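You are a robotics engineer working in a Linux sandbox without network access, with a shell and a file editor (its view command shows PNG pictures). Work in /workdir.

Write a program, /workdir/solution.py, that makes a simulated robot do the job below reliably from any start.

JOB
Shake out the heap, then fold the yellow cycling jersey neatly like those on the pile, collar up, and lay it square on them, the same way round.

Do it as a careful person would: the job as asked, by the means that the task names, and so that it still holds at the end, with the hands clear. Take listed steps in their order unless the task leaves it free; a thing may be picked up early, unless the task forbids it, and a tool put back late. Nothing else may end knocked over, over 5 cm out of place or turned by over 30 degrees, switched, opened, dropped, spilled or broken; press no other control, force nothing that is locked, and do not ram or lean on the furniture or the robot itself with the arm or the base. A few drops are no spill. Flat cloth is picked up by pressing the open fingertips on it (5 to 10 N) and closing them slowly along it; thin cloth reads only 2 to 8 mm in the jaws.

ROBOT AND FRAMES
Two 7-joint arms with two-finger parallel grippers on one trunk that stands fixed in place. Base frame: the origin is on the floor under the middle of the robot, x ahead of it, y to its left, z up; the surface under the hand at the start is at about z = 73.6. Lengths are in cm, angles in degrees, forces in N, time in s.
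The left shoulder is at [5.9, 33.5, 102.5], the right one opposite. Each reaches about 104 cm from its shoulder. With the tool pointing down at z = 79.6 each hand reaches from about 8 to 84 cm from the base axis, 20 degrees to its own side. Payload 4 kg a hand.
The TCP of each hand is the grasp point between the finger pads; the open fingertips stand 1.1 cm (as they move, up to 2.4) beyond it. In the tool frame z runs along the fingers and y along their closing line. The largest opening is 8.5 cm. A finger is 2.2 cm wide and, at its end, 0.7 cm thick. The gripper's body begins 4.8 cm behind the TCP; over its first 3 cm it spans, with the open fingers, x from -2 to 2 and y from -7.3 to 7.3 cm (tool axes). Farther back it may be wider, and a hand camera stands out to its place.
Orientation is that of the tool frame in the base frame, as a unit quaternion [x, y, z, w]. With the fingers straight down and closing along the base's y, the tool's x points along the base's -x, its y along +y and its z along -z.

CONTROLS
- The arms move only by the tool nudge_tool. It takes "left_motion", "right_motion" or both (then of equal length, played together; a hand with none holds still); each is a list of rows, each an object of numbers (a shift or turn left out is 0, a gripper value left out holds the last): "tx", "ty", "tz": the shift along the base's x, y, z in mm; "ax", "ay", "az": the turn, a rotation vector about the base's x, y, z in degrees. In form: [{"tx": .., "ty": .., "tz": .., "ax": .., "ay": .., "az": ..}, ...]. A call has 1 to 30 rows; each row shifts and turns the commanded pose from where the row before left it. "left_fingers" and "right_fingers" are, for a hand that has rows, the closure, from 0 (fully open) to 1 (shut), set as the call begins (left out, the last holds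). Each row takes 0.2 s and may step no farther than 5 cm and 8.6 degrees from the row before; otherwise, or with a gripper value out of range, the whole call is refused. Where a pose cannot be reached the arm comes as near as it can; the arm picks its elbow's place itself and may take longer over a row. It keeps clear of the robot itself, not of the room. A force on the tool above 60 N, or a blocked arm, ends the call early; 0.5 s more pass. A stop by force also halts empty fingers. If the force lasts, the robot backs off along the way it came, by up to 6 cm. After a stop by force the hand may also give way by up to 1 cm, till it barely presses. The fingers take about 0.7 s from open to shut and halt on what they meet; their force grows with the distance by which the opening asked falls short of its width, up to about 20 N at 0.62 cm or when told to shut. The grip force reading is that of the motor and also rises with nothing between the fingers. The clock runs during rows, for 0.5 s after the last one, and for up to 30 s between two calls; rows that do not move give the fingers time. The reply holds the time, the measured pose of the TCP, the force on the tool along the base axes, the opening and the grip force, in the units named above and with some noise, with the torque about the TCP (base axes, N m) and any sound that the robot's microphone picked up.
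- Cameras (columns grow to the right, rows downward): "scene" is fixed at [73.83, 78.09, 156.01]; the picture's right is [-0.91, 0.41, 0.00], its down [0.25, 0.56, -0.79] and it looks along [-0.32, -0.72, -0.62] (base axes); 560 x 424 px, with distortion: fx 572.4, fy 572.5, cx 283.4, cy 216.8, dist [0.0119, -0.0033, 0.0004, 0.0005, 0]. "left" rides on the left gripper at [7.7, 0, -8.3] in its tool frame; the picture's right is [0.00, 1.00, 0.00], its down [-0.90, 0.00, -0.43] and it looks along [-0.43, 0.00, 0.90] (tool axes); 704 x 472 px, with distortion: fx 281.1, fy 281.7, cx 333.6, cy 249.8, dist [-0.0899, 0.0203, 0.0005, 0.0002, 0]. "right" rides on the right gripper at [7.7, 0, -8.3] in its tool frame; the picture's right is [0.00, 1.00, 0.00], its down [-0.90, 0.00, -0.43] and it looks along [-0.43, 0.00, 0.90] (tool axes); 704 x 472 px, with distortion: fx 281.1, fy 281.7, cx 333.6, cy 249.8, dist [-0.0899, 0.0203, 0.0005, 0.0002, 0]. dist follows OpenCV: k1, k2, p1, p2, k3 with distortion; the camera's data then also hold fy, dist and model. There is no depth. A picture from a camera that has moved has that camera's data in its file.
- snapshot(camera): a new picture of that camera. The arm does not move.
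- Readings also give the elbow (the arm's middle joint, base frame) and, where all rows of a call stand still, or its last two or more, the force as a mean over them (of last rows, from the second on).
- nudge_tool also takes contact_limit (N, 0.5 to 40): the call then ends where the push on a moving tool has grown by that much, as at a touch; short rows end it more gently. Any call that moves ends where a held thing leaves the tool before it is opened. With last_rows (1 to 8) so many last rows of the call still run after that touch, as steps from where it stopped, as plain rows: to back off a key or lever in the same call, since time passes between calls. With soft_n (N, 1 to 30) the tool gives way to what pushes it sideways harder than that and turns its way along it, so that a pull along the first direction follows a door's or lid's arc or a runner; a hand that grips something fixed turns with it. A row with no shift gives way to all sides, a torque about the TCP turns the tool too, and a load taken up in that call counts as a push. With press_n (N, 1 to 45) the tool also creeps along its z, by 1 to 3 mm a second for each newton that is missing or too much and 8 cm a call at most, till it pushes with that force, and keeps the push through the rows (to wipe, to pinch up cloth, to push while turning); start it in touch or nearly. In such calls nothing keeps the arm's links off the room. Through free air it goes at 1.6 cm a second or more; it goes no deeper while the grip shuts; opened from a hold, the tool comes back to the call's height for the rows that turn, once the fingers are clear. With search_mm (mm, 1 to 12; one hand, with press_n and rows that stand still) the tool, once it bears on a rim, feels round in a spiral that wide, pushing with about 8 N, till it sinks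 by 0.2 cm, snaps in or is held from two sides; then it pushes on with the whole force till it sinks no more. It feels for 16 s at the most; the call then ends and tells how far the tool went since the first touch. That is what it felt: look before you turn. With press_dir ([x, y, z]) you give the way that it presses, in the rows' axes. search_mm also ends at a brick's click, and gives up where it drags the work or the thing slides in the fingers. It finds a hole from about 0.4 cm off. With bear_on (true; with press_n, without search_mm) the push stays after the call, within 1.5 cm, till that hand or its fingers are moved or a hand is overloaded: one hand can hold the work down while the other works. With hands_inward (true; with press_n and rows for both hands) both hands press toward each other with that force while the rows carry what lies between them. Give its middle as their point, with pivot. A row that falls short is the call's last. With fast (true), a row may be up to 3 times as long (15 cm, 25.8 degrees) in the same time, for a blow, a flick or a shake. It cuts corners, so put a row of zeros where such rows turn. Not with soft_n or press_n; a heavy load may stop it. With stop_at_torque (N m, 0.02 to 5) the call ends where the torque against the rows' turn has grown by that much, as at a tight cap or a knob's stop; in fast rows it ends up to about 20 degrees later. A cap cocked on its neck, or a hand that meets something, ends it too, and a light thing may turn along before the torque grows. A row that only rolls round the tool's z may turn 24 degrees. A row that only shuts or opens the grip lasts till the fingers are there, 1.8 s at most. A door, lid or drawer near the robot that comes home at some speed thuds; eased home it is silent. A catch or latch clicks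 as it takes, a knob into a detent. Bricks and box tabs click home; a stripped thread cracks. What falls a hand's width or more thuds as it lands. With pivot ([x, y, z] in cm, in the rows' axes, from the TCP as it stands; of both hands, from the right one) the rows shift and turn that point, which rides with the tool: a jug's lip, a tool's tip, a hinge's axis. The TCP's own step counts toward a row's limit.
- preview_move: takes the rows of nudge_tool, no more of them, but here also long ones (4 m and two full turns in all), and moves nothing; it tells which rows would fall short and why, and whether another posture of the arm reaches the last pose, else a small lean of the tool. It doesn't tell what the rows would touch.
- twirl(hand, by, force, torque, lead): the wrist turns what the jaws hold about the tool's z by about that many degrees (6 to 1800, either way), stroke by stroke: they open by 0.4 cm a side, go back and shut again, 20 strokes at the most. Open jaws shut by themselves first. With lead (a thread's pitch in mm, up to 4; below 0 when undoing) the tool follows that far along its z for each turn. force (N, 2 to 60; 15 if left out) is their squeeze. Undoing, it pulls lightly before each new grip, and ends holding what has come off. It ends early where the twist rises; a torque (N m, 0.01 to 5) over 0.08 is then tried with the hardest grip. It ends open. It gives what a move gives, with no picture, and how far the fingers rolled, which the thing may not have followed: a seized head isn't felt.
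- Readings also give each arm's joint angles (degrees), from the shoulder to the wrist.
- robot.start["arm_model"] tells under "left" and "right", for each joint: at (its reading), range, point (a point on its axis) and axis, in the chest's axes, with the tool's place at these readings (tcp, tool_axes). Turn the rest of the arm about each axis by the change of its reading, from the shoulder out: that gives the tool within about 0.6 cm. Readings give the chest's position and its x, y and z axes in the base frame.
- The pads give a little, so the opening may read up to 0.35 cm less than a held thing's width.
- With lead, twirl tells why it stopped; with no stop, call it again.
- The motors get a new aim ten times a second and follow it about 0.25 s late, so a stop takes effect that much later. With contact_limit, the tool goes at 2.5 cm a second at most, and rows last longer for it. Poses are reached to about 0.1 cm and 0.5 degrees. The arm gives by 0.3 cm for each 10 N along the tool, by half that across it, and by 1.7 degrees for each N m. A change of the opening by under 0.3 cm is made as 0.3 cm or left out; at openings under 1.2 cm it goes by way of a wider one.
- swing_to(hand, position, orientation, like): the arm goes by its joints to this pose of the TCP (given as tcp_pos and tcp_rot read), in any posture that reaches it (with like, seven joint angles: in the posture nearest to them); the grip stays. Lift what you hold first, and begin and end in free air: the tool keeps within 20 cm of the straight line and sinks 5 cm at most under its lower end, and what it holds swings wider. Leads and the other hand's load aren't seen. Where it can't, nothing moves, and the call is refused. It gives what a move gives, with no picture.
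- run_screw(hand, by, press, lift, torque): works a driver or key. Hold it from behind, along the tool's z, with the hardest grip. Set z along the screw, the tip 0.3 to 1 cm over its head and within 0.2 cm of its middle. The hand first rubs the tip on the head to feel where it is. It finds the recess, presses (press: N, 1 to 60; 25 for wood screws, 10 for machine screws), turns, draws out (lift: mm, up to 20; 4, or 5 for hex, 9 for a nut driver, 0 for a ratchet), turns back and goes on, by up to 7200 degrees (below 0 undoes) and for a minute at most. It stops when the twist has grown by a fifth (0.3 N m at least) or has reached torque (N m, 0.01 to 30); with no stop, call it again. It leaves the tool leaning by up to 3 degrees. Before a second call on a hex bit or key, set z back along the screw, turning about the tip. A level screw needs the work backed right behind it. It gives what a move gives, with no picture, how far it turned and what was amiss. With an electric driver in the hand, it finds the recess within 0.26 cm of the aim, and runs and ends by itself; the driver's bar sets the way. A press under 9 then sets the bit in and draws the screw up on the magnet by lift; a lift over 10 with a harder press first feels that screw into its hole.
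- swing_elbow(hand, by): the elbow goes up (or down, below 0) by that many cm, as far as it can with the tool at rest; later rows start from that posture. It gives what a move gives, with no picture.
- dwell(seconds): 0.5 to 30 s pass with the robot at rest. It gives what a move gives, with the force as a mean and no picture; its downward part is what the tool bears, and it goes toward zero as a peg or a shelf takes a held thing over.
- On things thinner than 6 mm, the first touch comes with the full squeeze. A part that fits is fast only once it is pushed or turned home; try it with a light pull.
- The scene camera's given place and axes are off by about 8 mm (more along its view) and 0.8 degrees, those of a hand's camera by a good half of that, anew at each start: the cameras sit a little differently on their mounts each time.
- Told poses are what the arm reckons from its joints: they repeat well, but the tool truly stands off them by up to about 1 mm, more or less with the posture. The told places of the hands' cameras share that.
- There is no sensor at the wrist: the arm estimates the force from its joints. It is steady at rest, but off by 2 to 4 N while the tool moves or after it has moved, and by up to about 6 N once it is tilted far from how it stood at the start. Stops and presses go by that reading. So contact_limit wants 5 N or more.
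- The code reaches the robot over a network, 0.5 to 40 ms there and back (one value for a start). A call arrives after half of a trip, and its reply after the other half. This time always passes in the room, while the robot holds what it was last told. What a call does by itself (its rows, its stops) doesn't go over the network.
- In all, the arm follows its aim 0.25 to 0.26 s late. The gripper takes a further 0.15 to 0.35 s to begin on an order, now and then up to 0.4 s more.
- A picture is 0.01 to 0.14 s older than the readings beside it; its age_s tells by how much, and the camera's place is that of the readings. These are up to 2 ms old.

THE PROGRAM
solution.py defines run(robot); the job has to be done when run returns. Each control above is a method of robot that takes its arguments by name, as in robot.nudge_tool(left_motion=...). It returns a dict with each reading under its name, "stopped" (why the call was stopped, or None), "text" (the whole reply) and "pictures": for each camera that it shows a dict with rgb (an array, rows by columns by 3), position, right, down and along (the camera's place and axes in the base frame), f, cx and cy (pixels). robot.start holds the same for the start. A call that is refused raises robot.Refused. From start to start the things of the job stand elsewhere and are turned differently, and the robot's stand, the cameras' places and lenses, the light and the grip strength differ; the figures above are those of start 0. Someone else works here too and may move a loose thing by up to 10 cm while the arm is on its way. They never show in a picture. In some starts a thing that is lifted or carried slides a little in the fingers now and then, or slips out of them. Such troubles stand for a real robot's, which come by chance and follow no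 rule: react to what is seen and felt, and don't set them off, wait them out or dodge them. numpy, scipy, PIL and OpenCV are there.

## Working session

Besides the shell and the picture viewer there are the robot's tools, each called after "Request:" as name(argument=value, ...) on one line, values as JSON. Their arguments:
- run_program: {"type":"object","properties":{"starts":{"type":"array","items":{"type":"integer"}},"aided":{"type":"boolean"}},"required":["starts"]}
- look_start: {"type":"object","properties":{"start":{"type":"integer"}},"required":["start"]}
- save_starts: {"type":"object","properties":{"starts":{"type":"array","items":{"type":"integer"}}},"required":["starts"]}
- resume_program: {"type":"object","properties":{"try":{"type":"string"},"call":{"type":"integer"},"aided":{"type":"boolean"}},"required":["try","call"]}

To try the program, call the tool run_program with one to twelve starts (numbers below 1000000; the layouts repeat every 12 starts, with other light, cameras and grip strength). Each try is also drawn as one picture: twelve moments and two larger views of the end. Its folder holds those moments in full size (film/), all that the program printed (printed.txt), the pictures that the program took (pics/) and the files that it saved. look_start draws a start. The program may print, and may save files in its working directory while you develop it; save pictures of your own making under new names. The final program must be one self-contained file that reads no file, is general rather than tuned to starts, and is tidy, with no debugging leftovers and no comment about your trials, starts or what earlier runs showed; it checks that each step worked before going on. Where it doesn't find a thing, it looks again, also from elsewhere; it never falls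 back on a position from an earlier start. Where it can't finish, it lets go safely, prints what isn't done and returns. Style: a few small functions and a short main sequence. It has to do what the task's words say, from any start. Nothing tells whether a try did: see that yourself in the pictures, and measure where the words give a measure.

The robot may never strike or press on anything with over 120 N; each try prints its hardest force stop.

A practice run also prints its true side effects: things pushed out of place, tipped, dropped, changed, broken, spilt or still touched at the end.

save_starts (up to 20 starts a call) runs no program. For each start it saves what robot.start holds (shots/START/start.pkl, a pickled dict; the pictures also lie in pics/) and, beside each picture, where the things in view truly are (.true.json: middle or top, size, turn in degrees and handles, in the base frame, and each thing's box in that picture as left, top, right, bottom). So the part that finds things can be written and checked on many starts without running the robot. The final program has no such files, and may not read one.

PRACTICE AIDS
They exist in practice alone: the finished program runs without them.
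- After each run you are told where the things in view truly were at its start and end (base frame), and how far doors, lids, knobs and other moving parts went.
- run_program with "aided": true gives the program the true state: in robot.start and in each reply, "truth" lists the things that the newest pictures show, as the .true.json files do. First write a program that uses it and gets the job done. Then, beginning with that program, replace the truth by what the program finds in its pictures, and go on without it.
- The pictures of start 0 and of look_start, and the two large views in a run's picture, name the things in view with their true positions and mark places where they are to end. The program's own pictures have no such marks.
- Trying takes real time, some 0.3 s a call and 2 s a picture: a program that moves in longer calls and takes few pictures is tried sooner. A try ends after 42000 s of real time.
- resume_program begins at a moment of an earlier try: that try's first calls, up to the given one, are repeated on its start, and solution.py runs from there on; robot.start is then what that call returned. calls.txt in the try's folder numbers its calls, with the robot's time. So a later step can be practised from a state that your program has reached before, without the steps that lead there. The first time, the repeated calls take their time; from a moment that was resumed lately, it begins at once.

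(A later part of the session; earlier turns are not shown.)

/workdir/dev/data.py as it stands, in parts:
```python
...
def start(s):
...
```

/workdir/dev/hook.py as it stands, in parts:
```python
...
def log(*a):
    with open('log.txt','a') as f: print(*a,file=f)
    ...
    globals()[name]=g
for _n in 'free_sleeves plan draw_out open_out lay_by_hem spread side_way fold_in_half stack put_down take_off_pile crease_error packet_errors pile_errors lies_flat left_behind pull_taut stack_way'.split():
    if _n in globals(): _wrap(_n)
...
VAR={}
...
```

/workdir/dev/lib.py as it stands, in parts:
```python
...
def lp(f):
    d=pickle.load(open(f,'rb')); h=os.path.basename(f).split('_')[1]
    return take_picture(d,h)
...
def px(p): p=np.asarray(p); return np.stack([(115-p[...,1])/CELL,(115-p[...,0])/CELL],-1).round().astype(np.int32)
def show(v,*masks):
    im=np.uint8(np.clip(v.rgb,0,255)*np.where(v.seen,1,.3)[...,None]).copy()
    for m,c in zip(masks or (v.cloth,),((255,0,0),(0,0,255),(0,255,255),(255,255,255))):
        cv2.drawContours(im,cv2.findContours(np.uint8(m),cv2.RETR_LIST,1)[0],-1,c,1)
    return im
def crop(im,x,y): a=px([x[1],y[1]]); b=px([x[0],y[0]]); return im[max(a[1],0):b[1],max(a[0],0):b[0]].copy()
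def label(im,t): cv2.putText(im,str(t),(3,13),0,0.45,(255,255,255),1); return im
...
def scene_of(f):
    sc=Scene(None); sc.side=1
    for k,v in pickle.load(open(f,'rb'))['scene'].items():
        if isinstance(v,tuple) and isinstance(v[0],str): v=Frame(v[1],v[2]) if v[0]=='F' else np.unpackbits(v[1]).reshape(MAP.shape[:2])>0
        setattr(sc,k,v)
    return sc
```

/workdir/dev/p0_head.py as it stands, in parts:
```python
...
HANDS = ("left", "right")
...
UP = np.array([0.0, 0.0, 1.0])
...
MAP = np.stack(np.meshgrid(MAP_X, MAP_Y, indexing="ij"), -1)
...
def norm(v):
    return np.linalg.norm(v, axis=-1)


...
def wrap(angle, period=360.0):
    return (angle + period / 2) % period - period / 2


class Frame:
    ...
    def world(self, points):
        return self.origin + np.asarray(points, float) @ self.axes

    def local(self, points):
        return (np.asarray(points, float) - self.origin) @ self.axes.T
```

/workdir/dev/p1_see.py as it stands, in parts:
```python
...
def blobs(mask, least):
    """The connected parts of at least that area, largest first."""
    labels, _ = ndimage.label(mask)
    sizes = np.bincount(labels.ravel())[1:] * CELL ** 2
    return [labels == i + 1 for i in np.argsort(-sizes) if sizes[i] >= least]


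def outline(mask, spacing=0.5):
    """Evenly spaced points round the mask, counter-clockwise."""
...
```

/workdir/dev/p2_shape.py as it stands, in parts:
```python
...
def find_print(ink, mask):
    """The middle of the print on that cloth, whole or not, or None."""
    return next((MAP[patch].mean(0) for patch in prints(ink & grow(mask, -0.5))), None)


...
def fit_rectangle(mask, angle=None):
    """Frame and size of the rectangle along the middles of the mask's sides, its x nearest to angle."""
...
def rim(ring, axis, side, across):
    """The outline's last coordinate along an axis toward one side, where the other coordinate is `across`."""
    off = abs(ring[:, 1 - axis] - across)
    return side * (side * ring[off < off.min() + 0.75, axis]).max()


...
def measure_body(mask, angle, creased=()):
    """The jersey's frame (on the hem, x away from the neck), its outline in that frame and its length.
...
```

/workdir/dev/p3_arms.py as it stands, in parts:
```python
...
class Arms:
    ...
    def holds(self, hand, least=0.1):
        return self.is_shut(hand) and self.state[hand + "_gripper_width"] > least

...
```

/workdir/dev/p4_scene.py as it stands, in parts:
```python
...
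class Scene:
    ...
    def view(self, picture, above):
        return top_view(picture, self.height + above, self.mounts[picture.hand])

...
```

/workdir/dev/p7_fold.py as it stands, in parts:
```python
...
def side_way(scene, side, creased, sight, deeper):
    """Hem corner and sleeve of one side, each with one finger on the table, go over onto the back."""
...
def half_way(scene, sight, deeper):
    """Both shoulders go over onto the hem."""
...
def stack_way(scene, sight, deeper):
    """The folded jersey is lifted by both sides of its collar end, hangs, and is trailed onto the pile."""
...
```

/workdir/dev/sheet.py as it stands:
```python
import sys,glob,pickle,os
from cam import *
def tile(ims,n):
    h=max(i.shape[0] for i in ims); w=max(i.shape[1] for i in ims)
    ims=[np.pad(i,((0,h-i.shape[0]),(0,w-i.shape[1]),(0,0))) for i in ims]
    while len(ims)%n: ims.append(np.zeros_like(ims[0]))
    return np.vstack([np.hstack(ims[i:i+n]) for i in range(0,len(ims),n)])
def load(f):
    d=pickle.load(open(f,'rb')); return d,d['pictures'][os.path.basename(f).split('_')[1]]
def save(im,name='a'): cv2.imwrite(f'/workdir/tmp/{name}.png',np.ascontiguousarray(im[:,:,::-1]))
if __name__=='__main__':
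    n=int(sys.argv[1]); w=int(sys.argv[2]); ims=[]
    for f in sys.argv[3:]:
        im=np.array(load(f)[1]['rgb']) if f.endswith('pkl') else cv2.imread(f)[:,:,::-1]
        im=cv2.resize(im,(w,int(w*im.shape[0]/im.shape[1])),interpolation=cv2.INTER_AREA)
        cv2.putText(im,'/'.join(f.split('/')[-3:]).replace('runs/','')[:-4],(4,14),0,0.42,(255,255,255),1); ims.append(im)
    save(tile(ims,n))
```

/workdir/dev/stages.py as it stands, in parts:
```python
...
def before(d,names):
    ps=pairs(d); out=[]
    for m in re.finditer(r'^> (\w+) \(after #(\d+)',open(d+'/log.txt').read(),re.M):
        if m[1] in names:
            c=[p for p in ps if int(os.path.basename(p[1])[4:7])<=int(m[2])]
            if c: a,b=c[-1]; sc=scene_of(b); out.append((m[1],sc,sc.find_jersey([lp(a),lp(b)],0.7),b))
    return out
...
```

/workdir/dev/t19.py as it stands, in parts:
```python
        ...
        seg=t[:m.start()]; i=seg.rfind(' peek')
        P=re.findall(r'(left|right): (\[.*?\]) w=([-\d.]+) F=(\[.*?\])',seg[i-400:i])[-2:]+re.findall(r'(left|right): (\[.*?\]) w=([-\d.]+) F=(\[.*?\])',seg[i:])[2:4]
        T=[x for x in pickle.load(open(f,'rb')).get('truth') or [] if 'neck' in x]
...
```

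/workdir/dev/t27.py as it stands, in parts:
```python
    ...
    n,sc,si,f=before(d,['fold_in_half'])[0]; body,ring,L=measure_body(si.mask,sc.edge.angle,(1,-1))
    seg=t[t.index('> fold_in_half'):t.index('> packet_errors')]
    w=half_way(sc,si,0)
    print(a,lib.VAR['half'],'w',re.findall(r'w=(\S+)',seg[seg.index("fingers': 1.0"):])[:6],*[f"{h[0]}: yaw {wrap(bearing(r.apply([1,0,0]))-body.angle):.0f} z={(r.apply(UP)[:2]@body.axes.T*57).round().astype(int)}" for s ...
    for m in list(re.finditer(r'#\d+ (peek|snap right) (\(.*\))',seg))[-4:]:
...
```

View /workdir/tmp/a.png

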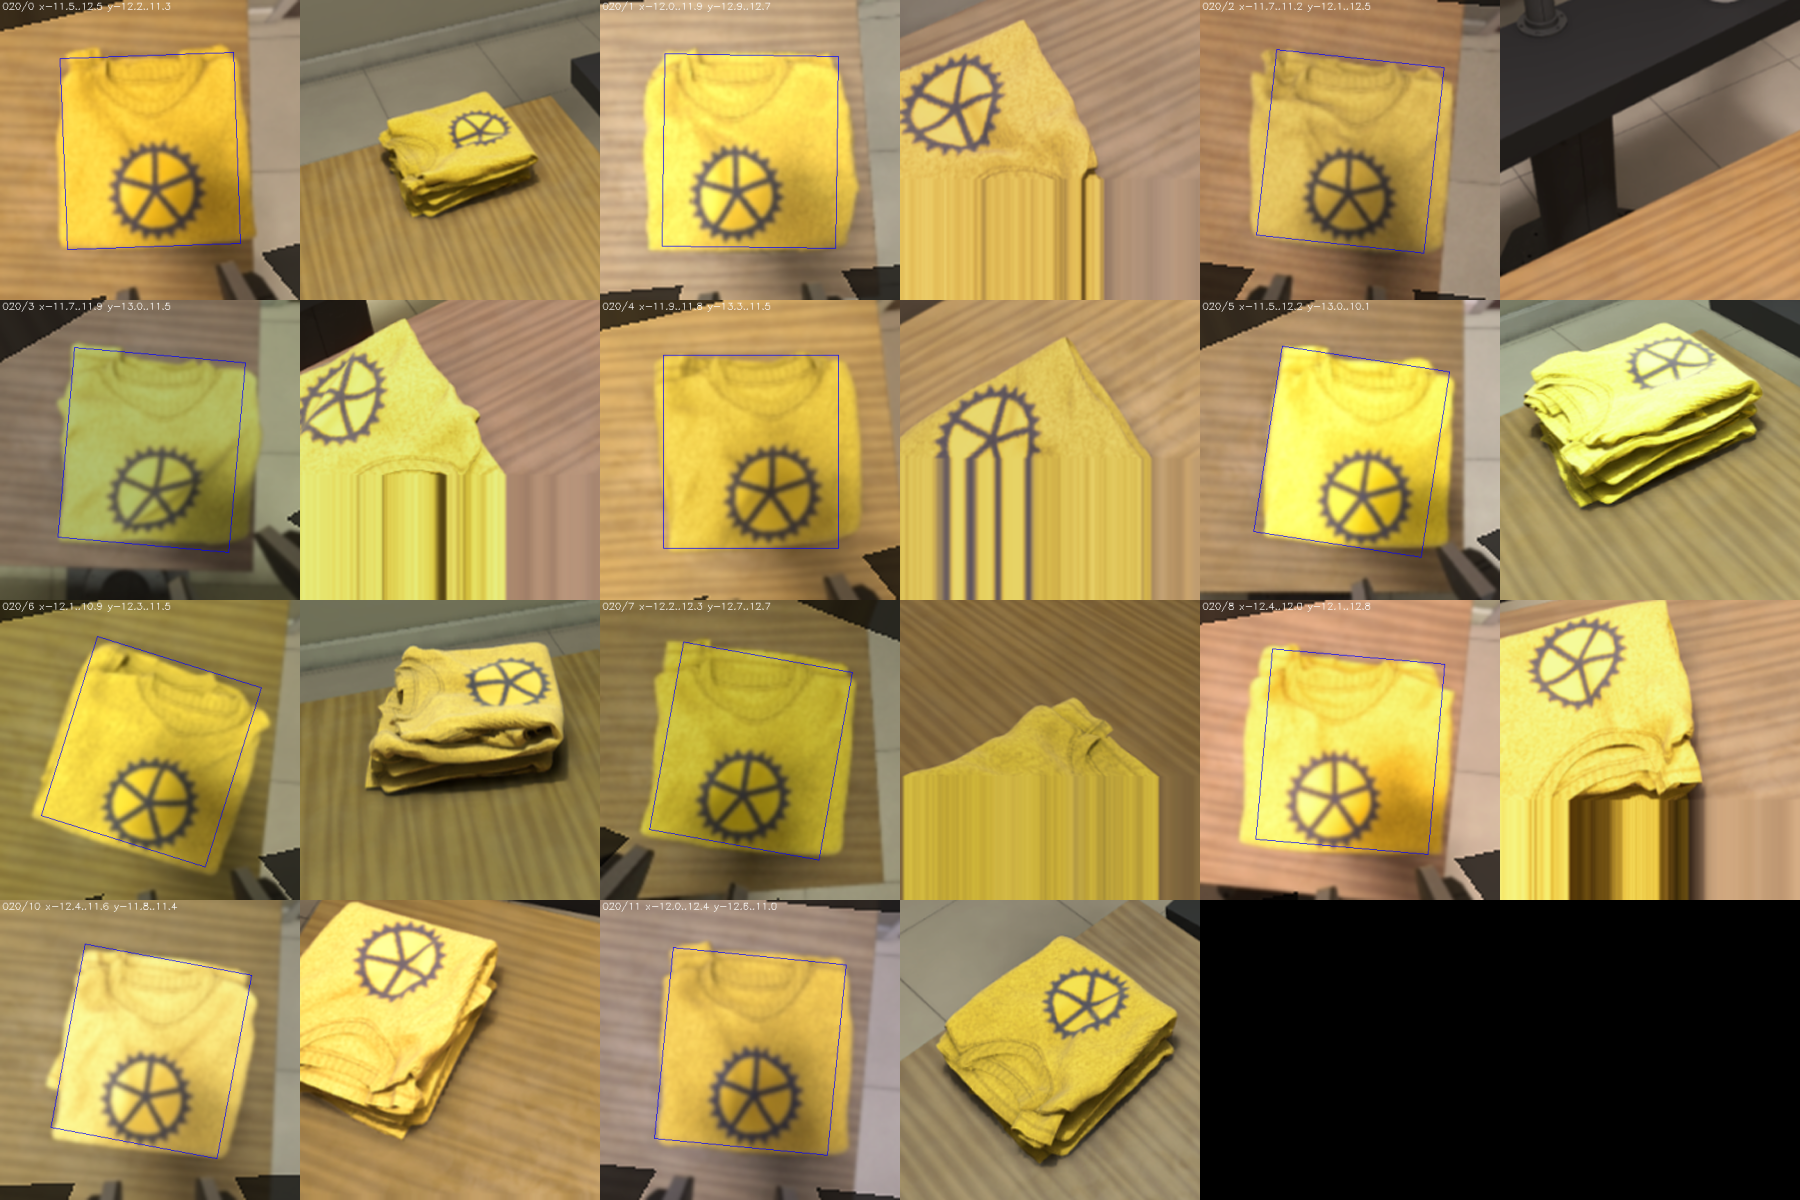

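```bash
cd /workdir/dev; cat > t26.py <<'EOF'
"""spread state with truth sleeve ends, then the strip"""
from lib import *
import lib,re
from stages import before
ims=[];ims2=[]
for a in sys.argv[2:]:
    d=f'../runs/{sys.argv[1]}_start{a}'; t=open(d+'/log.txt').read(); lib.VAR=eval(re.search(r'VAR (.*)',t)[1])
    B=[before(d,['side_way'])[0],before(d,['fold_in_half'])[0]]; n,sc,si,f=B[0]
    body,ring,L=measure_body(si.mask,sc.edge.angle,())
    T=[[x for x in pickle.load(open(g[3],'rb')).get('truth') or [] if 'neck' in x][0] for g in B]
    x,y=body.world([-L/2,0])
    for k,(n,sc,si,f) in enumerate(B):
        v=min(si.views,key=lambda v:np.nan_to_num(v.rgb[si.mask&v.seen].mean())+1000*(~v.seen[si.mask]).mean())
        im=show(v,si.mask&False)
        if not k:
          for s in (1,-1):
            for h,g in side_way(sc,s,[],si,0).holds.items(): cv2.circle(im,tuple(px(g.at[:2]).tolist()),2,(0,0,0),-1)
        for p in T[k]['own_corners'][2:]+[T[k]['neck']]: cv2.circle(im,tuple(px(p[:2]).tolist()),2,(255,0,0),-1)
        cv2.line(im,*map(tuple,px(body.world([[0,0],[-L,0]])).tolist()),(0,0,255)); W=(28,16)[k]
        ims.append(label(cv2.resize(crop(im,(x-29,x+29),(y-W,y+W)),None,fx=1.25,fy=1.25,interpolation=cv2.INTER_CUBIC),f"{a} {lib.VAR.get('free')}"))
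    ims2.append(np.hstack(ims[-2:]))
    print(a,*[np.c_[body.local(np.array(t['own_corners'])[2:,:2]),np.array(t['own_corners'])[2:,2]-sc.height].round(1).tolist() for t in (T[0],T[-1])],'top',[round(t['top_z']-sc.height,1).item() for t in T],T[0]['lies_open'],'neck',body.local(T[0]['neck'][:2]).round(1))
save(tile(ims2,4))
EOF
python3 t26.py 020 0 1 3 4 6 8 10 11 2 5 7
```

```text
0 [[-36.0, -16.6, 0.2], [-38.2, 17.9, 0.8]] [[-35.4, -5.4, 1.8], [-37.9, 6.9, 1.3]] top [3.1, 3.9] 0.93 neck [-47.3  -0. ]
1 [[-37.1, -17.5, 0.1], [-37.6, 17.3, 0.1]] [[-36.6, -4.6, 2.4], [-37.4, 7.1, 2.0]] top [4.1, 4.6] 0.89 neck [-46.8  -0.5]
3 [[-37.9, -16.5, 0.1], [-35.3, 17.3, 0.1]] [[-37.5, -7.5, 1.1], [-36.8, 5.8, 1.3]] top [3.1, 4.1] 0.9 neck [-46.   -0.6]
4 [[-38.7, -19.5, 0.2], [-36.6, 16.3, 0.6]] [[-37.7, -2.4, 1.8], [-38.2, 8.3, 1.5]] top [2.8, 3.5] 0.93 neck [-46.9  -0.4]
6 [[-38.2, -17.5, 0.2], [-34.9, 18.4, 0.4]] [[-37.3, -5.4, 2.2], [-35.1, 9.1, 1.9]] top [4.3, 3.7] 0.9 neck [-46.7  -0.1]
8 [[-37.2, -16.6, 0.5], [-37.1, 18.6, 0.3]] [[-36.2, -6.8, 2.0], [-37.5, 5.0, 1.4]] top [3.2, 4.0] 0.89 neck [-46.5  -0.1]
10 [[-35.8, -13.4, 0.1], [-35.6, 12.9, 0.1]] [[-36.1, -8.0, 1.8], [-35.3, 10.6, 2.1]] top [3.3, 4.2] 0.89 neck [-46.9   0.2]
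11 [[-36.7, -13.9, 0.2], [-34.9, 14.9, 0.2]] [[-37.7, -7.5, 1.9], [-35.8, 8.2, 2.1]] top [3.0, 3.6] 0.89 neck [-46.8  -0.2]
2 [[-33.6, -20.0, 0.1], [-32.2, 16.5, 0.1]] [[-34.6, -2.2, 1.5], [-32.3, 9.5, 2.8]] top [4.0, 3.7] 0.9 neck [-46.5   0.1]
5 [[-32.3, -17.7, 0.1], [-35.1, 15.8, 0.1]] [[-32.5, -6.1, 2.3], [-36.2, 9.1, 1.3]] top [3.6, 4.2] 0.93 neck [-46.7  -0.3]
7 [[-33.6, -15.5, 0.1], [-33.4, 16.5, 0.1]] [[-33.5, -6.0, 2.2], [-33.1, 7.5, 1.9]] top [3.2, 3.6] 0.9 neck [-47.1   0.2]
```

View /workdir/tmp/a.png

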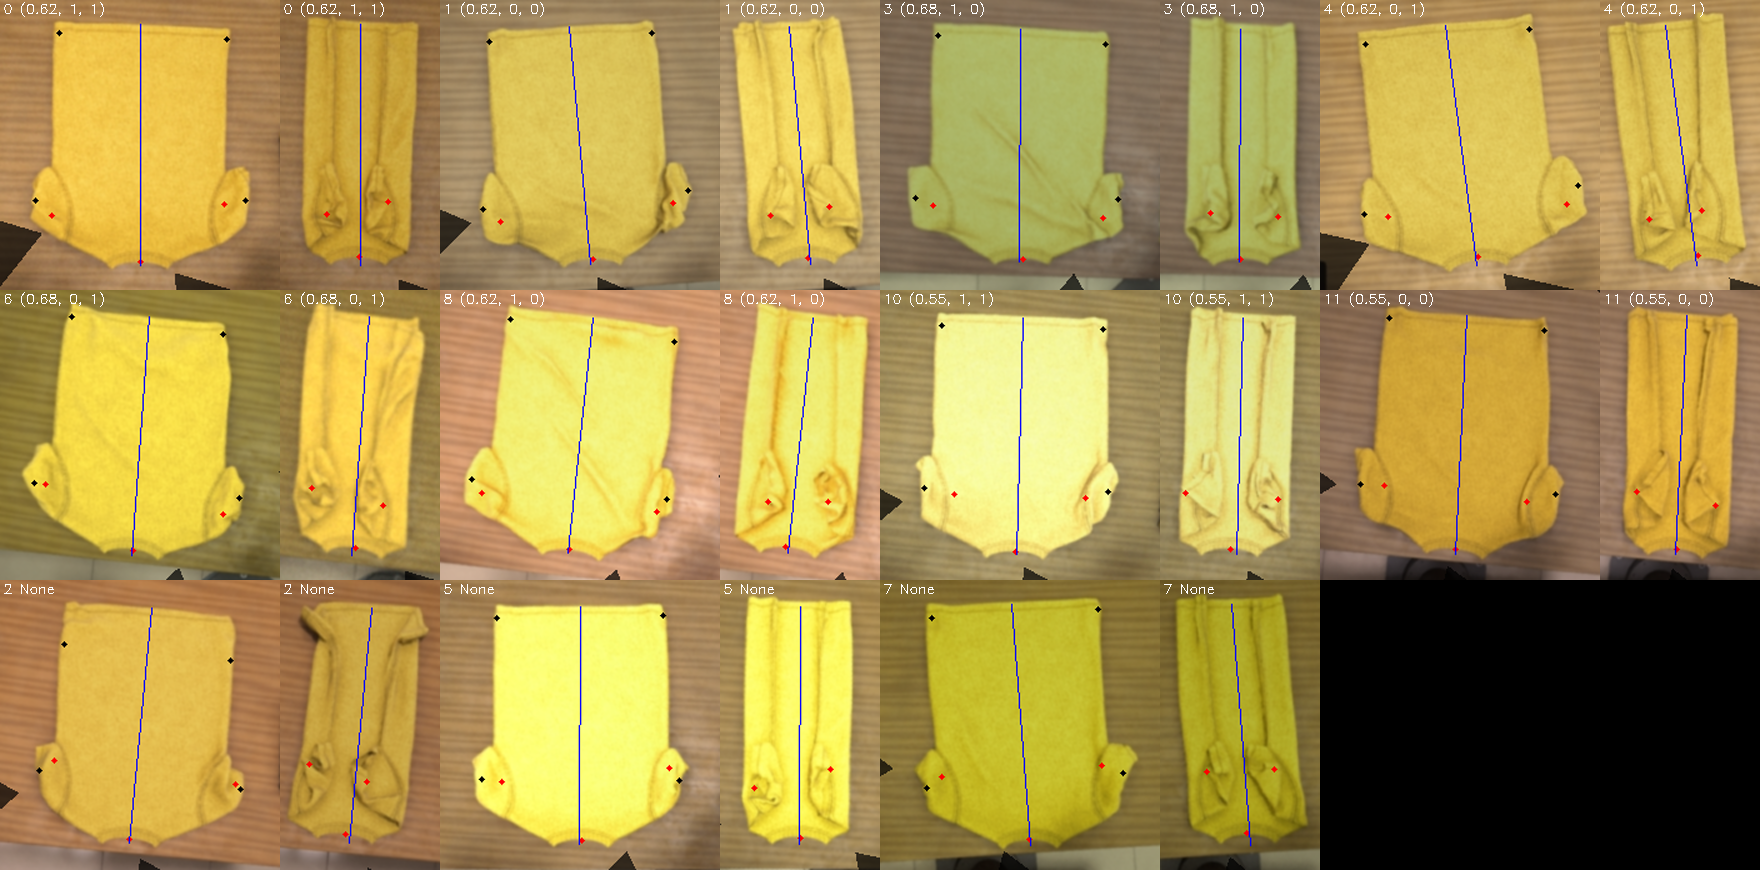

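```bash
cd /workdir/dev; cat > t29.py <<'EOF'
from lib import *
import lib,re
from stages import before
d=sys.argv[1]; t=open(d+'/log.txt').read(); lib.VAR=V=eval(re.search(r'VAR (.*)',t)[1]); V['half']=(V['half']+(0,))[:4]
if 'packet_errors' not in t: sys.exit()
tr=lambda g:[x for x in pickle.load(open(g,'rb')).get('truth') or [] if 'neck' in x][0]
n,sc,si,f=before(d,['fold_in_half'])[0]; body,ring,L=measure_body(si.mask,sc.edge.angle,(1,-1)); w=half_way(sc,si,0)
seg=t[t.index('> fold_in_half'):t.index('> packet_errors')]; seg=seg[seg.rindex("fingers': 1.0"):]
W=re.findall(r'w=(\S+)',seg)[2:4]; P=[np.array(eval(p)) for p in re.findall(r': (\[.*?\]) w=',seg)[:4]]
drift=[body.axes@(p-st[h][0])[:2] for p,(st,h) in zip(P,product((w.stations[0],w.stations[-1]),HANDS))]
n,sc2,si2,f2=before(d,['packet_errors'])[0]; r2=body.local(outline(si2.mask)); fr,size=fit_rectangle(si2.mask,sc.edge.angle)
F=lambda v:'['+' '.join(f'{x:4.1f}' for x in np.ravel(v))+']'; I=lambda v:'['+' '.join(f'{x:3.0f}' for x in np.ravel(v))+']'
s=f"{d[8:11]}/{d[17:]:2} w={W} tilt={I([np.degrees(np.arcsin(r.apply(UP)[:2]@body.axes.T)) for p,r in w.stations[-1].values()])} fold R-L={rim(r2,0,-1,-7)-rim(r2,0,-1,7):4.1f} hem R-L={rim(r2,0,1,-7)-rim(r2,0,1,7)-rim(ring,0,1,-7)+rim(ring,0,1,7):4.1f} neck={body.local(tr(f2)['neck'][:2])[1]:4.1f} emb={body.local(si2.emblem)[1]:4.1f} rot={wrap(fr.angle-body.angle):4.1f} dx={F([x[0] for x in drift])} W={np.mean([rim(ring,1,1,-k*L)-rim(ring,1,-1,-k*L) for k in (.1,.3,.5,.7,.85)]):.1f}/{size[1]:.1f}"
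if 'pile_errors' in t:
    g=sorted(glob.glob(d+'/snap*'))[-1]; sc3=scene_of(g); v=sc3.view(lp(g),sc3.emblem[2]-sc3.height+1.5); m=min(blobs(v.cloth,50),key=lambda b:norm(MAP[b]-sc3.pile.origin).min())
    e=sc3.pile.local(find_print(v.ink,m)); nk=sc3.pile.local(tr(g)['neck'][:2]); w=stack_way(sc3,si2,0)
    s+=f"/{fit_rectangle(m,sc3.pile.angle)[1][1]:.1f} || emb {F(fr.local(si2.emblem))}>{F(e)} neck {fr.local(tr(f2)['neck'][:2])[1]:4.1f}>{nk[1]:4.1f} lean {I([np.degrees(np.arcsin(r.apply(UP)[:2]@ax[0])) for st,ax in ((w.stations[0],fr.axes),(w.stations[-1],sc3.pile.axes)) for p,r in st.values()])} lay{len(V['lay'])}"
print(s)
EOF
ls -d ../runs/019_start* ../runs/020_start* | xargs -P 6 -n 1 python3 t29.py 2>&1 | sort | tr -d "'"; awk '/open_out \(after #68/{f=1} f' ../runs/020_start9/log.txt | cut -c1-170 | sed -n 15,24p
```

```text
019/28 w=[0.21, 0.31] tilt=[  5  -7  32  19] fold R-L= 1.4 hem R-L= 1.0 neck=-0.1 emb=-0.9 rot= 2.5 dx=[ 0.2  0.2 -9.6 -9.6] W=21.6/22.7/22.0 || emb [-5.0 -1.2]>[-5.5 -2.0] neck -1.0>-2.2 lean [  5  45   6  38] lay7
019/29 w=[0.2, 0.36] tilt=[ 12   0  29  23] fold R-L= 1.1 hem R-L= 2.2 neck= 0.2 emb=-1.1 rot= 7.8 dx=[ 0.3  0.2 -9.4 -9.3] W=21.6/22.7
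019/30 w=[0.33, 0.33] tilt=[ 17   8  14  26] fold R-L=-0.2 hem R-L= 0.3 neck=-0.1 emb= 0.5 rot=-1.4 dx=[ 0.2  0.1 -9.5 -9.7] W=20.3/21.2
019/32 w=[0.26, 0.48] tilt=[  7  -5  11  13] fold R-L= 1.0 hem R-L= 1.3 neck=-0.2 emb=-1.8 rot= 0.7 dx=[ 0.2  0.2 -9.7 -9.7] W=21.4/23.3/23.0 || emb [-5.3 -1.6]>[-5.4 -2.6] neck -0.3>-0.1 lean [ 10  15   9  14] lay7
019/33 w=[0.29, 0.31] tilt=[  6   0   4  24] fold R-L=-0.0 hem R-L= 0.0 neck= 0.3 emb= 0.7 rot= 0.7 dx=[ 0.2  0.2 -9.4 -9.7] W=19.9/20.5/21.0 || emb [-5.0  0.2]>[-5.4 -0.3] neck -0.5> 0.4 lean [  5  15   7  16] lay6
019/34 w=[0.21, 0.32] tilt=[ -0  -6   6  18] fold R-L= 0.3 hem R-L= 0.4 neck=-0.3 emb=-0.3 rot=-0.0 dx=[ 0.1  0.3 -9.3 -9.5] W=21.4/22.0
019/35 w=[0.19, 0.47] tilt=[  1  -6  -7  11] fold R-L= 0.2 hem R-L= 0.2 neck= 0.1 emb=-0.6 rot= 0.9 dx=[ 0.3  1.3 -10.3 -11.3] W=21.5/21.6/21.5 || emb [-5.3  0.1]>[-5.7 -0.5] neck  0.6> 0.8 lean [  0   0   4   2] lay6
019/36 w=[0.2, 0.36] tilt=[  6 -12  18  23] fold R-L= 1.1 hem R-L= 0.9 neck=-0.7 emb=-0.6 rot= 2.1 dx=[ 0.1  0.1 -9.7 -9.7] W=19.6/19.9/20.3 || emb [-5.1  0.1]>[-5.5 -0.5] neck -0.5>-0.1 lean [  5  30   4  29] lay7
019/37 w=[0.29, 0.48] tilt=[  6  -0  13  23] fold R-L=-0.0 hem R-L= 0.5 neck= 0.0 emb=-0.4 rot=-0.6 dx=[ 0.2  0.3 -9.4 -9.8] W=20.8/21.6/22.2 || emb [-4.9 -0.4]>[-5.3  0.2] neck  0.1> 0.7 lean [  5  20   6  22] lay6
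019/39 w=[0.28, 0.32] tilt=[ 12  -6  34  32] fold R-L= 0.3 hem R-L= 0.2 neck=-0.1 emb=-0.3 rot= 0.5 dx=[ 0.2  0.3 -9.9 -9.9] W=18.8/19.2
020/0  w=[0.32, 0.36] tilt=[  6   0  17  18] fold R-L=-0.1 hem R-L= 0.0 neck=-0.1 emb= 0.7 rot= 0.0 dx=[ 0.1  0.2 -0.2 -0.2] W=21.7/22.2/22.5 || emb [-5.2 -0.1]>[-4.7 -0.6] neck -0.9>-0.2 lean [  5  30   4  30] lay7
020/1  w=[0.36, 0.44] tilt=[  0   0  14  23] fold R-L= 1.1 hem R-L= 1.1 neck= 0.4 emb=-0.7 rot= 4.9 dx=[ 0.1  0.3 -0.1 -0.3] W=22.1/22.9/24.5 || emb [-5.1  1.1]>[-5.1  1.7] neck  0.9> 1.9 lean [  0  25   1  22] lay6
020/10 w=[0.35, 0.45] tilt=[  0   0  -1  18] fold R-L= 0.5 hem R-L= 0.7 neck=-0.1 emb=-0.6 rot=-0.1 dx=[ 0.1  0.2 -0.1 -0.2] W=21.3/21.8/22.1 || emb [-5.5 -0.2]>[-5.7 -0.4] neck  0.3> 0.7 lean [  0   5   1   6] lay7
020/11 w=[0.35, 0.45] tilt=[ -6  -6  -6  12] fold R-L=-0.0 hem R-L= 0.3 neck=-0.3 emb=-0.0 rot= 0.3 dx=[ 0.2  0.2 -0.1 -0.1] W=21.2/21.7/22.5 || emb [-5.4 -0.1]>[-5.3 -1.1] neck -0.5> 0.1 lean [  0   0   3   2] lay6
020/2  w=[0.32, 0.51] tilt=[ 26 -21  23   8] fold R-L=-0.4 hem R-L=-0.5 neck= 0.8 emb=-0.1 rot= 1.1 dx=[ 0.2  0.2 -0.3 -0.2] W=22.4/22.7/23.6 || emb [-5.3  0.1]>[-5.2 -0.4] neck  0.7> 1.3 lean [ 35  30  37  30] lay7
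020/3  w=[0.36, 0.4] tilt=[  6   6  29  23] fold R-L= 0.7 hem R-L= 0.2 neck=-0.5 emb= 0.8 rot= 0.3 dx=[ 0.1  0.2 -0.2 -0.1] W=21.3/22.1/22.8 || emb [-5.6  0.9]>[-4.7 -0.6] neck -0.5>-0.1 lean [ 10  50   9  25] lay6
020/4  w=[0.24, 0.32] tilt=[  5  -7  32  20] fold R-L= 1.2 hem R-L= 0.8 neck= 0.2 emb= 0.5 rot= 4.0 dx=[ 0.1  0.3 -0.1 -0.3] W=22.0/22.3/23.7 || emb [-5.2 -0.8]>[-5.1 -2.6] neck -2.0>-1.4 lean [  5  45   6  37] lay7
020/5  w=[0.33, 0.52] tilt=[  6  -6  22  29] fold R-L= 1.3 hem R-L= 1.5 neck= 0.1 emb=-0.3 rot= 5.0 dx=[ 0.2  0.2 -0.1 -0.1] W=21.2/21.7/21.8 || emb [-5.6 -0.6]>[-5.1 -2.4] neck -1.5>-1.3 lean [ 10  50  10  29] lay6
020/6  w=[0.36, 0.32] tilt=[ 12   1  15  31] fold R-L= 1.5 hem R-L= 1.7 neck=-1.0 emb=-0.3 rot= 5.1 dx=[ 0.3  0.2 -0.3 -0.1] W=22.2/22.7/23.1 || emb [-5.9 -1.4]>[-5.9 -1.7] neck -3.2>-2.9 lean [ 15  40  14  30] lay7
020/7  w=[0.4, 0.52] tilt=[ -6   0  -5  18] fold R-L= 0.1 hem R-L= 0.4 neck= 0.3 emb= 0.3 rot=-0.8 dx=[ 0.1  0.3 -0.0 -0.3] W=22.1/23.0/23.3 || emb [-5.3  0.4]>[-5.5 -0.0] neck  0.6> 1.8 lean [ -0   0  13   1] lay6
020/8  w=[0.32, 0.52] tilt=[  6   1   4  18] fold R-L=-0.0 hem R-L= 0.5 neck=-0.1 emb=-0.0 rot=-0.6 dx=[ 0.2  0.2 -0.3 -0.2] W=22.9/23.5/24.2 || emb [-5.7  1.2]>[-5.9  1.7] neck  1.3> 2.3 lean [ 10  15   9  15] lay7
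      right: [34.76, -6.3, 77.44] w=4.56 F=[-1.7, 1.0, 7.0] q=[42, 36, -1, 116, 2, 27, -25]
  #75 [1638s t=200.2] nudge_tool {'left_motion': 1, 'right_motion': 1, 'press_n': 8.0, 'left_fingers': 1.0, 'right_fingers': 1.0}  
      left: [65.63, 24.5, 77.63] w=0.43 F=[-1.9, 0.3, 8.1] q=[8, 55, 1, 71, -2, 54, -43] 
      right: [34.88, -6.27, 77.73] w=0.76 F=[-1.4, 1.6, 8.6] q=[42, 36, -1, 116, 2, 28, -25]
  #76 [1741s t=203.8] nudge_tool {'left_motion': 15, 'right_motion': 15}  
      left: [79.24, 33.4, 119.03] w=0.41 F=[-0.7, -0.9, -2.2] q=[5, 30, 11, 54, -9, 55, -72] 
      right: [76.7, -10.32, 119.18] w=0.73 F=[-3.3, 2.2, 0.1] q=[19, 33, -5, 49, 15, 58, 35]
> pull_taut (after #76)
  #77 [1851s t=208.0] nudge_tool {'left_motion': 3, 'contact_limit': 4.5} STOP stopped in row 3 (left hand): the force on the tool changed by as much as was asked; the co
      left: [79.68, 41.53, 118.99] w=0.27 F=[-0.4, -0.6, -1.0] q=[-6, 32, 8, 50, -14, 57, -62]
```

```bash
cd /workdir/dev; cat > t30.py <<'EOF'
import re,glob,sys,numpy as np
for run in sys.argv[1:]:
  for d in sorted(glob.glob(f'../runs/{run}_start*')):
    t=open(d+'/log.txt').read()
    if '> packet_errors' not in t: continue
    V=eval(re.search(r'VAR (.*)',t)[1]); seg=t[t.index('> fold_in_half'):t.index('> packet_errors')]
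    M=[(m[1],eval(m[2])) for m in re.finditer(r'#\d+ (peek|snap right) (\(.*\))',seg)]; k=[i for i,m in enumerate(M) if m[0]=='peek']
    a,b,c=[np.array(M[i][1][0][:2]+[M[i][1][1]]) for i in (k[0]-1,k[-1],-1)]
    F=lambda v:'['+' '.join(f'{x:4.1f}' for x in np.ravel(v))+']'
    print(d[8:11],d[17:].ljust(2),str(V['half']).ljust(30),V['stroke'],'carry x',F((b-a)[:2,0]),'y',F((b-a)[:2,1]),'stroke x',F((c-b)[:2,0]),'y',F((c-b)[:2,1]),'neck',F((c-b)[2]),'neck-hem',F(c[2,0]-c[:2,0].mean()))
EOF
python3 t30.py 018 019 020
```

```text
018 12 (3.6, 2.0, 1.9, 0, 0, 45)      4 carry x [-13.0 -12.6] y [-1.1 -0.8] stroke x [ 0.0  0.0] y [ 0.1  0.0] neck [ 0.0  0.2 -2.5] neck-hem [-10.7]
018 13 (3.6, 2.0, 1.7, 0.5, 25, 30)   4 carry x [-0.1  0.1] y [ 0.2  0.0] stroke x [ 0.0 -0.1] y [-0.1  0.0] neck [ 0.5  0.2 -2.7] neck-hem [-4.8]
018 14 (3.6, 2.0, 1.7, 0, 25, 45)     4 carry x [-13.5 -13.1] y [ 1.4  2.3] stroke x [-0.3  0.1] y [ 0.5  0.7] neck [ 1.7  0.2 -3.3] neck-hem [-6.6]
018 16 (3.6, 2.0, 1.7, 0.5, 25, 30)   4 carry x [-0.3 -0.3] y [-0.7  0.1] stroke x [ 0.1  0.3] y [ 0.0  0.5] neck [ 2.1  0.1 -2.8] neck-hem [-2.1]
018 18 (3.6, 2.0, 1.9, 0.33, 0, 30)   6 carry x [ 0.0  0.3] y [ 0.2  0.1] stroke x [-0.1  0.0] y [ 0.2  0.3] neck [ 5.0  0.8 -2.3] neck-hem [-3.2]
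018 20 (3.6, 2.0, 1.9, 0.33, 0, 30)   6 carry x [ 0.1  0.4] y [-0.3  0.5] stroke x [ 0.3  2.7] y [ 0.3  1.4] neck [ 3.5 -0.1 -3.3] neck-hem [-5.8]
018 21 (3.6, 2.0, 1.7, 0, 25, 45)     0 carry x [-14.1 -13.8] y [ 0.5  0.5] stroke x [ 0.0  0.0] y [ 0.0  0.1] neck [ 2.5 -0.1 -3.6] neck-hem [-5.8]
018 22 (3.6, 2.0, 1.7, 0.5, 25, 30)   4 carry x [-0.5 -0.3] y [ 0.0  0.1] stroke x [ 0.1  0.2] y [ 0.1  0.4] neck [ 3.8  0.2 -3.6] neck-hem [-3.2]
018 23 (3.6, 2.0, 1.7, 0, 25, 45)     3 carry x [-14.3 -14.2] y [ 0.3  0.4] stroke x [ 0.1  0.0] y [-0.2 -0.2] neck [ 0.4 -0.3 -1.5] neck-hem [-6.1]
019 28 (2.2, 0.5, 30)                 5 carry x [-0.3  0.0] y [ 0.2  0.0] stroke x [ 0.1  0.4] y [ 0.2  1.0] neck [ 3.8  1.2 -3.3] neck-hem [-1.7]
019 29 (1.4, 0.3, 30)                 5 carry x [ 0.9  1.8] y [ 0.8  0.0] stroke x [ 0.2  2.0] y [ 0.7  1.7] neck [ 3.2  0.7 -3.8] neck-hem [-2.8]
019 30 (1.8, 0.4, 30)                 5 carry x [ 0.5  0.0] y [ 0.3 -0.7] stroke x [-0.3  0.1] y [ 0.2  0.4] neck [ 2.8 -0.6 -3.1] neck-hem [-1.3]
019 32 (1.4, 0.3, 30)                 5 carry x [ 0.5  1.1] y [ 0.4  0.5] stroke x [ 0.1  0.6] y [ 0.2  0.5] neck [ 3.4 -0.1 -3.4] neck-hem [-1.8]
019 33 (1.8, 0.4, 30)                 5 carry x [-0.3 -0.1] y [-0.1 -0.1] stroke x [ 0.0  0.1] y [-0.2  0.1] neck [ 2.6  0.0 -3.3] neck-hem [-2.1]
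019 34 (2.2, 0.5, 30)                 5 carry x [-0.3  0.2] y [-0.1  0.1] stroke x [ 0.0  0.1] y [-0.6 -0.1] neck [ 0.4  0.0 -2.1] neck-hem [-3.1]
019 35 (1.4, 0.3, 30)                 5 carry x [ 0.3  0.4] y [-0.1  0.0] stroke x [ 0.0  0.1] y [ 0.1  0.1] neck [ 3.7 -0.1 -3.9] neck-hem [-2.6]
019 36 (1.8, 0.4, 30)                 5 carry x [-0.3  0.3] y [ 0.3  0.7] stroke x [ 0.1  0.3] y [ 0.2  0.9] neck [ 2.3  0.5 -3.6] neck-hem [-2.2]
019 37 (2.2, 0.5, 30)                 5 carry x [-0.5 -0.5] y [ 0.3  0.6] stroke x [ 0.0  0.1] y [ 0.0  0.5] neck [ 3.0  0.4 -3.7] neck-hem [-1.5]
019 39 (1.8, 0.4, 30)                 5 carry x [ 0.1  0.6] y [ 0.4  0.1] stroke x [ 0.0 -0.1] y [ 0.1  0.1] neck [ 4.0  0.5 -2.3] neck-hem [-1.4]
020 0  (2.0, 0.35, 30, 0)             5 carry x [-0.1  0.1] y [-0.1 -0.4] stroke x [ 0.0  0.0] y [ 0.0  0.2] neck [ 1.0 -0.1 -2.9] neck-hem [-2.3]
020 1  (2.0, 0.35, 30, 0)             5 carry x [-0.2  0.3] y [ 0.0  0.2] stroke x [ 0.4  1.5] y [ 0.3  1.2] neck [ 2.8  1.2 -3.5] neck-hem [-1.5]
020 10 (2.0, 0.35, 30, 0)             5 carry x [-0.1  0.2] y [ 0.1  0.7] stroke x [-0.1  0.1] y [ 0.0  0.0] neck [ 4.9  0.2 -3.4] neck-hem [-1.6]
020 11 (2.0, 0.35, 30, 0)             5 carry x [ 0.1  0.5] y [ 0.0  0.0] stroke x [ 0.0  0.3] y [ 0.0  0.0] neck [ 2.0  0.1 -3.4] neck-hem [-2.4]
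020 2  (2.0, 0.35, 30, 6)             5 carry x [ 1.9  0.5] y [-0.7  0.0] stroke x [ 1.0  1.7] y [-1.1  0.1] neck [ 3.6  0.2 -4.2] neck-hem [ 0.3]
020 3  (2.0, 0.35, 30, 0)             5 carry x [-0.1  0.6] y [ 0.2 -0.4] stroke x [ 0.0  0.0] y [-0.1  0.4] neck [ 3.2  0.2 -3.9] neck-hem [-2.4]
020 4  (2.0, 0.35, 30, 0)             5 carry x [-0.2  0.7] y [ 0.4  0.7] stroke x [ 0.1  0.0] y [-0.3  0.5] neck [ 3.5  1.0 -3.1] neck-hem [-2.5]
020 5  (2.0, 0.35, 30, 6)             5 carry x [ 0.0  0.6] y [ 0.8  0.8] stroke x [ 0.5  1.2] y [ 0.5  1.2] neck [ 3.7  0.4 -3.4] neck-hem [-2.5]
020 6  (2.0, 0.35, 30, 0)             5 carry x [ 0.6  2.6] y [ 1.5  1.1] stroke x [ 0.3  0.7] y [-0.1  0.7] neck [ 3.5 -0.6 -3.9] neck-hem [-3.6]
020 7  (2.0, 0.35, 30, 6)             5 carry x [ 0.0  0.2] y [-0.1  0.4] stroke x [ 0.0  0.3] y [-0.1  1.1] neck [ 1.3  0.4 -3.5] neck-hem [-2.5]
020 8  (2.0, 0.35, 30, 0)             5 carry x [ 0.5  0.8] y [ 0.6  0.0] stroke x [ 0.1  0.2] y [ 0.0  0.6] neck [ 2.6 -0.3 -3.7] neck-hem [-2.5]
```

```bash
cd /workdir/dev; cat > t31.py <<'EOF'
import re,glob,sys,numpy as np
for run in sys.argv[1:]:
  for d in sorted(glob.glob(f'../runs/{run}_start*')):
    t=open(d+'/log.txt').read(); out=[]
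    for m in list(re.finditer('> pull_taut',t))[:2]:
        g=lambda s:[(h,np.array(eval(p)),float(w)) for h,p,w in re.findall(r'(left|right): (\[.*?\]) w=(\S+)',s)]
        A=g(t[m.start()-300:m.start()])[-2:]; B=g(t[m.end():m.end()+1200])[:3]; o=[a for a in A if a[0]!=B[0][0]][0]
        out.append(f"{np.linalg.norm(A[0][1]-A[1][1]):.0f}>{np.linalg.norm(B[0][1]-o[1]):.0f}{'S' if 'STOP' in t[m.end():m.end()+150] else ' '} w {A[0][2]:.2f},{A[1][2]:.2f}>{B[1][2]:.2f},{B[2][2]:.2f}")
    print(d[8:11],d[17:].ljust(2),' | '.join(out))
EOF
python3 t31.py 018 019 020
```

```text
018 12 41>51  w 0.41,0.41>0.41,0.41 | 42>52  w 0.48,0.59>0.48,0.59
018 13 41>50S w 0.44,0.59>0.44,0.59 | 42>48S w 0.33,0.77>0.33,0.77
018 14 43>50S w 0.36,0.71>0.36,0.71 | 42>47S w 0.36,0.68>0.36,0.68
018 15 43>52S w 0.36,0.44>0.36,0.44 | 33>36S w 0.36,0.60>0.36,0.60
018 16 41>51  w 0.36,0.41>0.32,0.41 | 46>50S w 0.32,0.52>0.32,0.52
018 17 39>49  w 0.65,0.47>0.65,0.47 | 40>44S w 0.35,0.55>0.35,0.55
018 18 42>46S w 0.43,0.68>0.43,0.68 | 42>51S w 0.40,0.59>0.40,0.59
018 19 41>51  w 0.44,0.61>0.44,0.61 | 42>50S w 0.47,0.68>0.47,0.68
018 20 41>46S w 0.49,0.35>0.49,0.35
018 21 41>51  w 0.43,0.37>0.43,0.37 | 42>50S w 0.37,0.40>0.37,0.40
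018 22 42>52  w 0.32,0.40>0.32,0.40 | 40>41S w 0.40,0.48>0.40,0.48
018 23 41>51  w 0.49,0.49>0.49,0.49 | 44>52S w 0.35,0.65>0.35,0.65
019 28 41>42S w 0.39,0.39>0.39,0.39 | 44>51S w 0.36,0.65>0.36,0.65
019 29 41>51  w 0.68,0.44>0.64,0.44 | 44>52S w 0.36,0.64>0.36,0.64
019 30 42>52  w 0.60,0.64>0.60,0.64 | 45>52S w 0.33,0.56>0.33,0.56
019 31 39>49  w 0.52,0.35>0.52,0.35 | 43>52S w 0.49,0.64>0.00,0.64
019 32 41>51  w 0.48,0.64>0.48,0.64 | 41>45S w 0.32,0.58>0.32,0.58
019 33 43>53  w 0.43,0.55>0.43,0.55 | 42>48S w 0.43,0.29>0.43,0.29
019 34 43>52S w 0.48,0.57>0.48,0.57 | 44>47S w 0.32,0.57>0.32,0.57
019 35 42>45S w 0.37,0.47>0.37,0.47 | 40>42S w 0.37,0.59>0.37,0.59
019 36 40>49S w 0.60,0.64>0.60,0.60 | 46>51S w 0.44,0.48>0.44,0.48
019 37 41>50  w 0.44,0.53>0.44,0.53 | 46>52S w 0.40,0.68>0.40,0.68
019 38 41>49S w 0.47,0.74>0.47,0.74 | 42>46S w 0.39,0.59>0.39,0.59
019 39 44>53S w 0.49,0.66>0.49,0.63 | 44>50S w 0.35,0.73>0.35,0.73
020 0  42>52  w 0.48,0.63>0.48,0.63 | 42>52S w 0.32,0.48>0.32,0.53
020 1  42>52  w 0.36,0.44>0.36,0.44 | 43>43S w 0.36,0.36>0.36,0.36
020 10 41>50S w 0.47,0.60>0.47,0.60 | 44>49S w 0.35,0.68>0.35,0.68
020 11 42>52  w 0.38,0.59>0.38,0.53 | 42>50S w 0.38,0.63>0.38,0.63
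020 2  42>48S w 0.43,0.84>0.43,0.84 | 42>47S w 0.41,0.73>0.41,0.73
020 3  43>50S w 0.36,0.61>0.36,0.53 | 42>50S w 0.40,0.44>0.40,0.44
020 4  44>47S w 0.40,0.68>0.40,0.68 | 41>48S w 0.36,0.53>0.36,0.53
020 5  42>52  w 0.44,0.70>0.44,0.70 | 42>50S w 0.41,0.63>0.41,0.63
020 6  44>54  w 0.36,0.64>0.36,0.60 | 43>50S w 0.48,0.52>0.48,0.52
020 7  42>52  w 0.44,0.40>0.44,0.40 | 39>46S w 0.36,0.29>0.36,0.29
020 8  41>51  w 0.43,0.43>0.43,0.41 | 44>48S w 0.43,0.64>0.43,0.64
020 9  41>51  w 0.43,0.57>0.43,0.57 | 44>52S w 0.41,0.73>0.00,0.73
```

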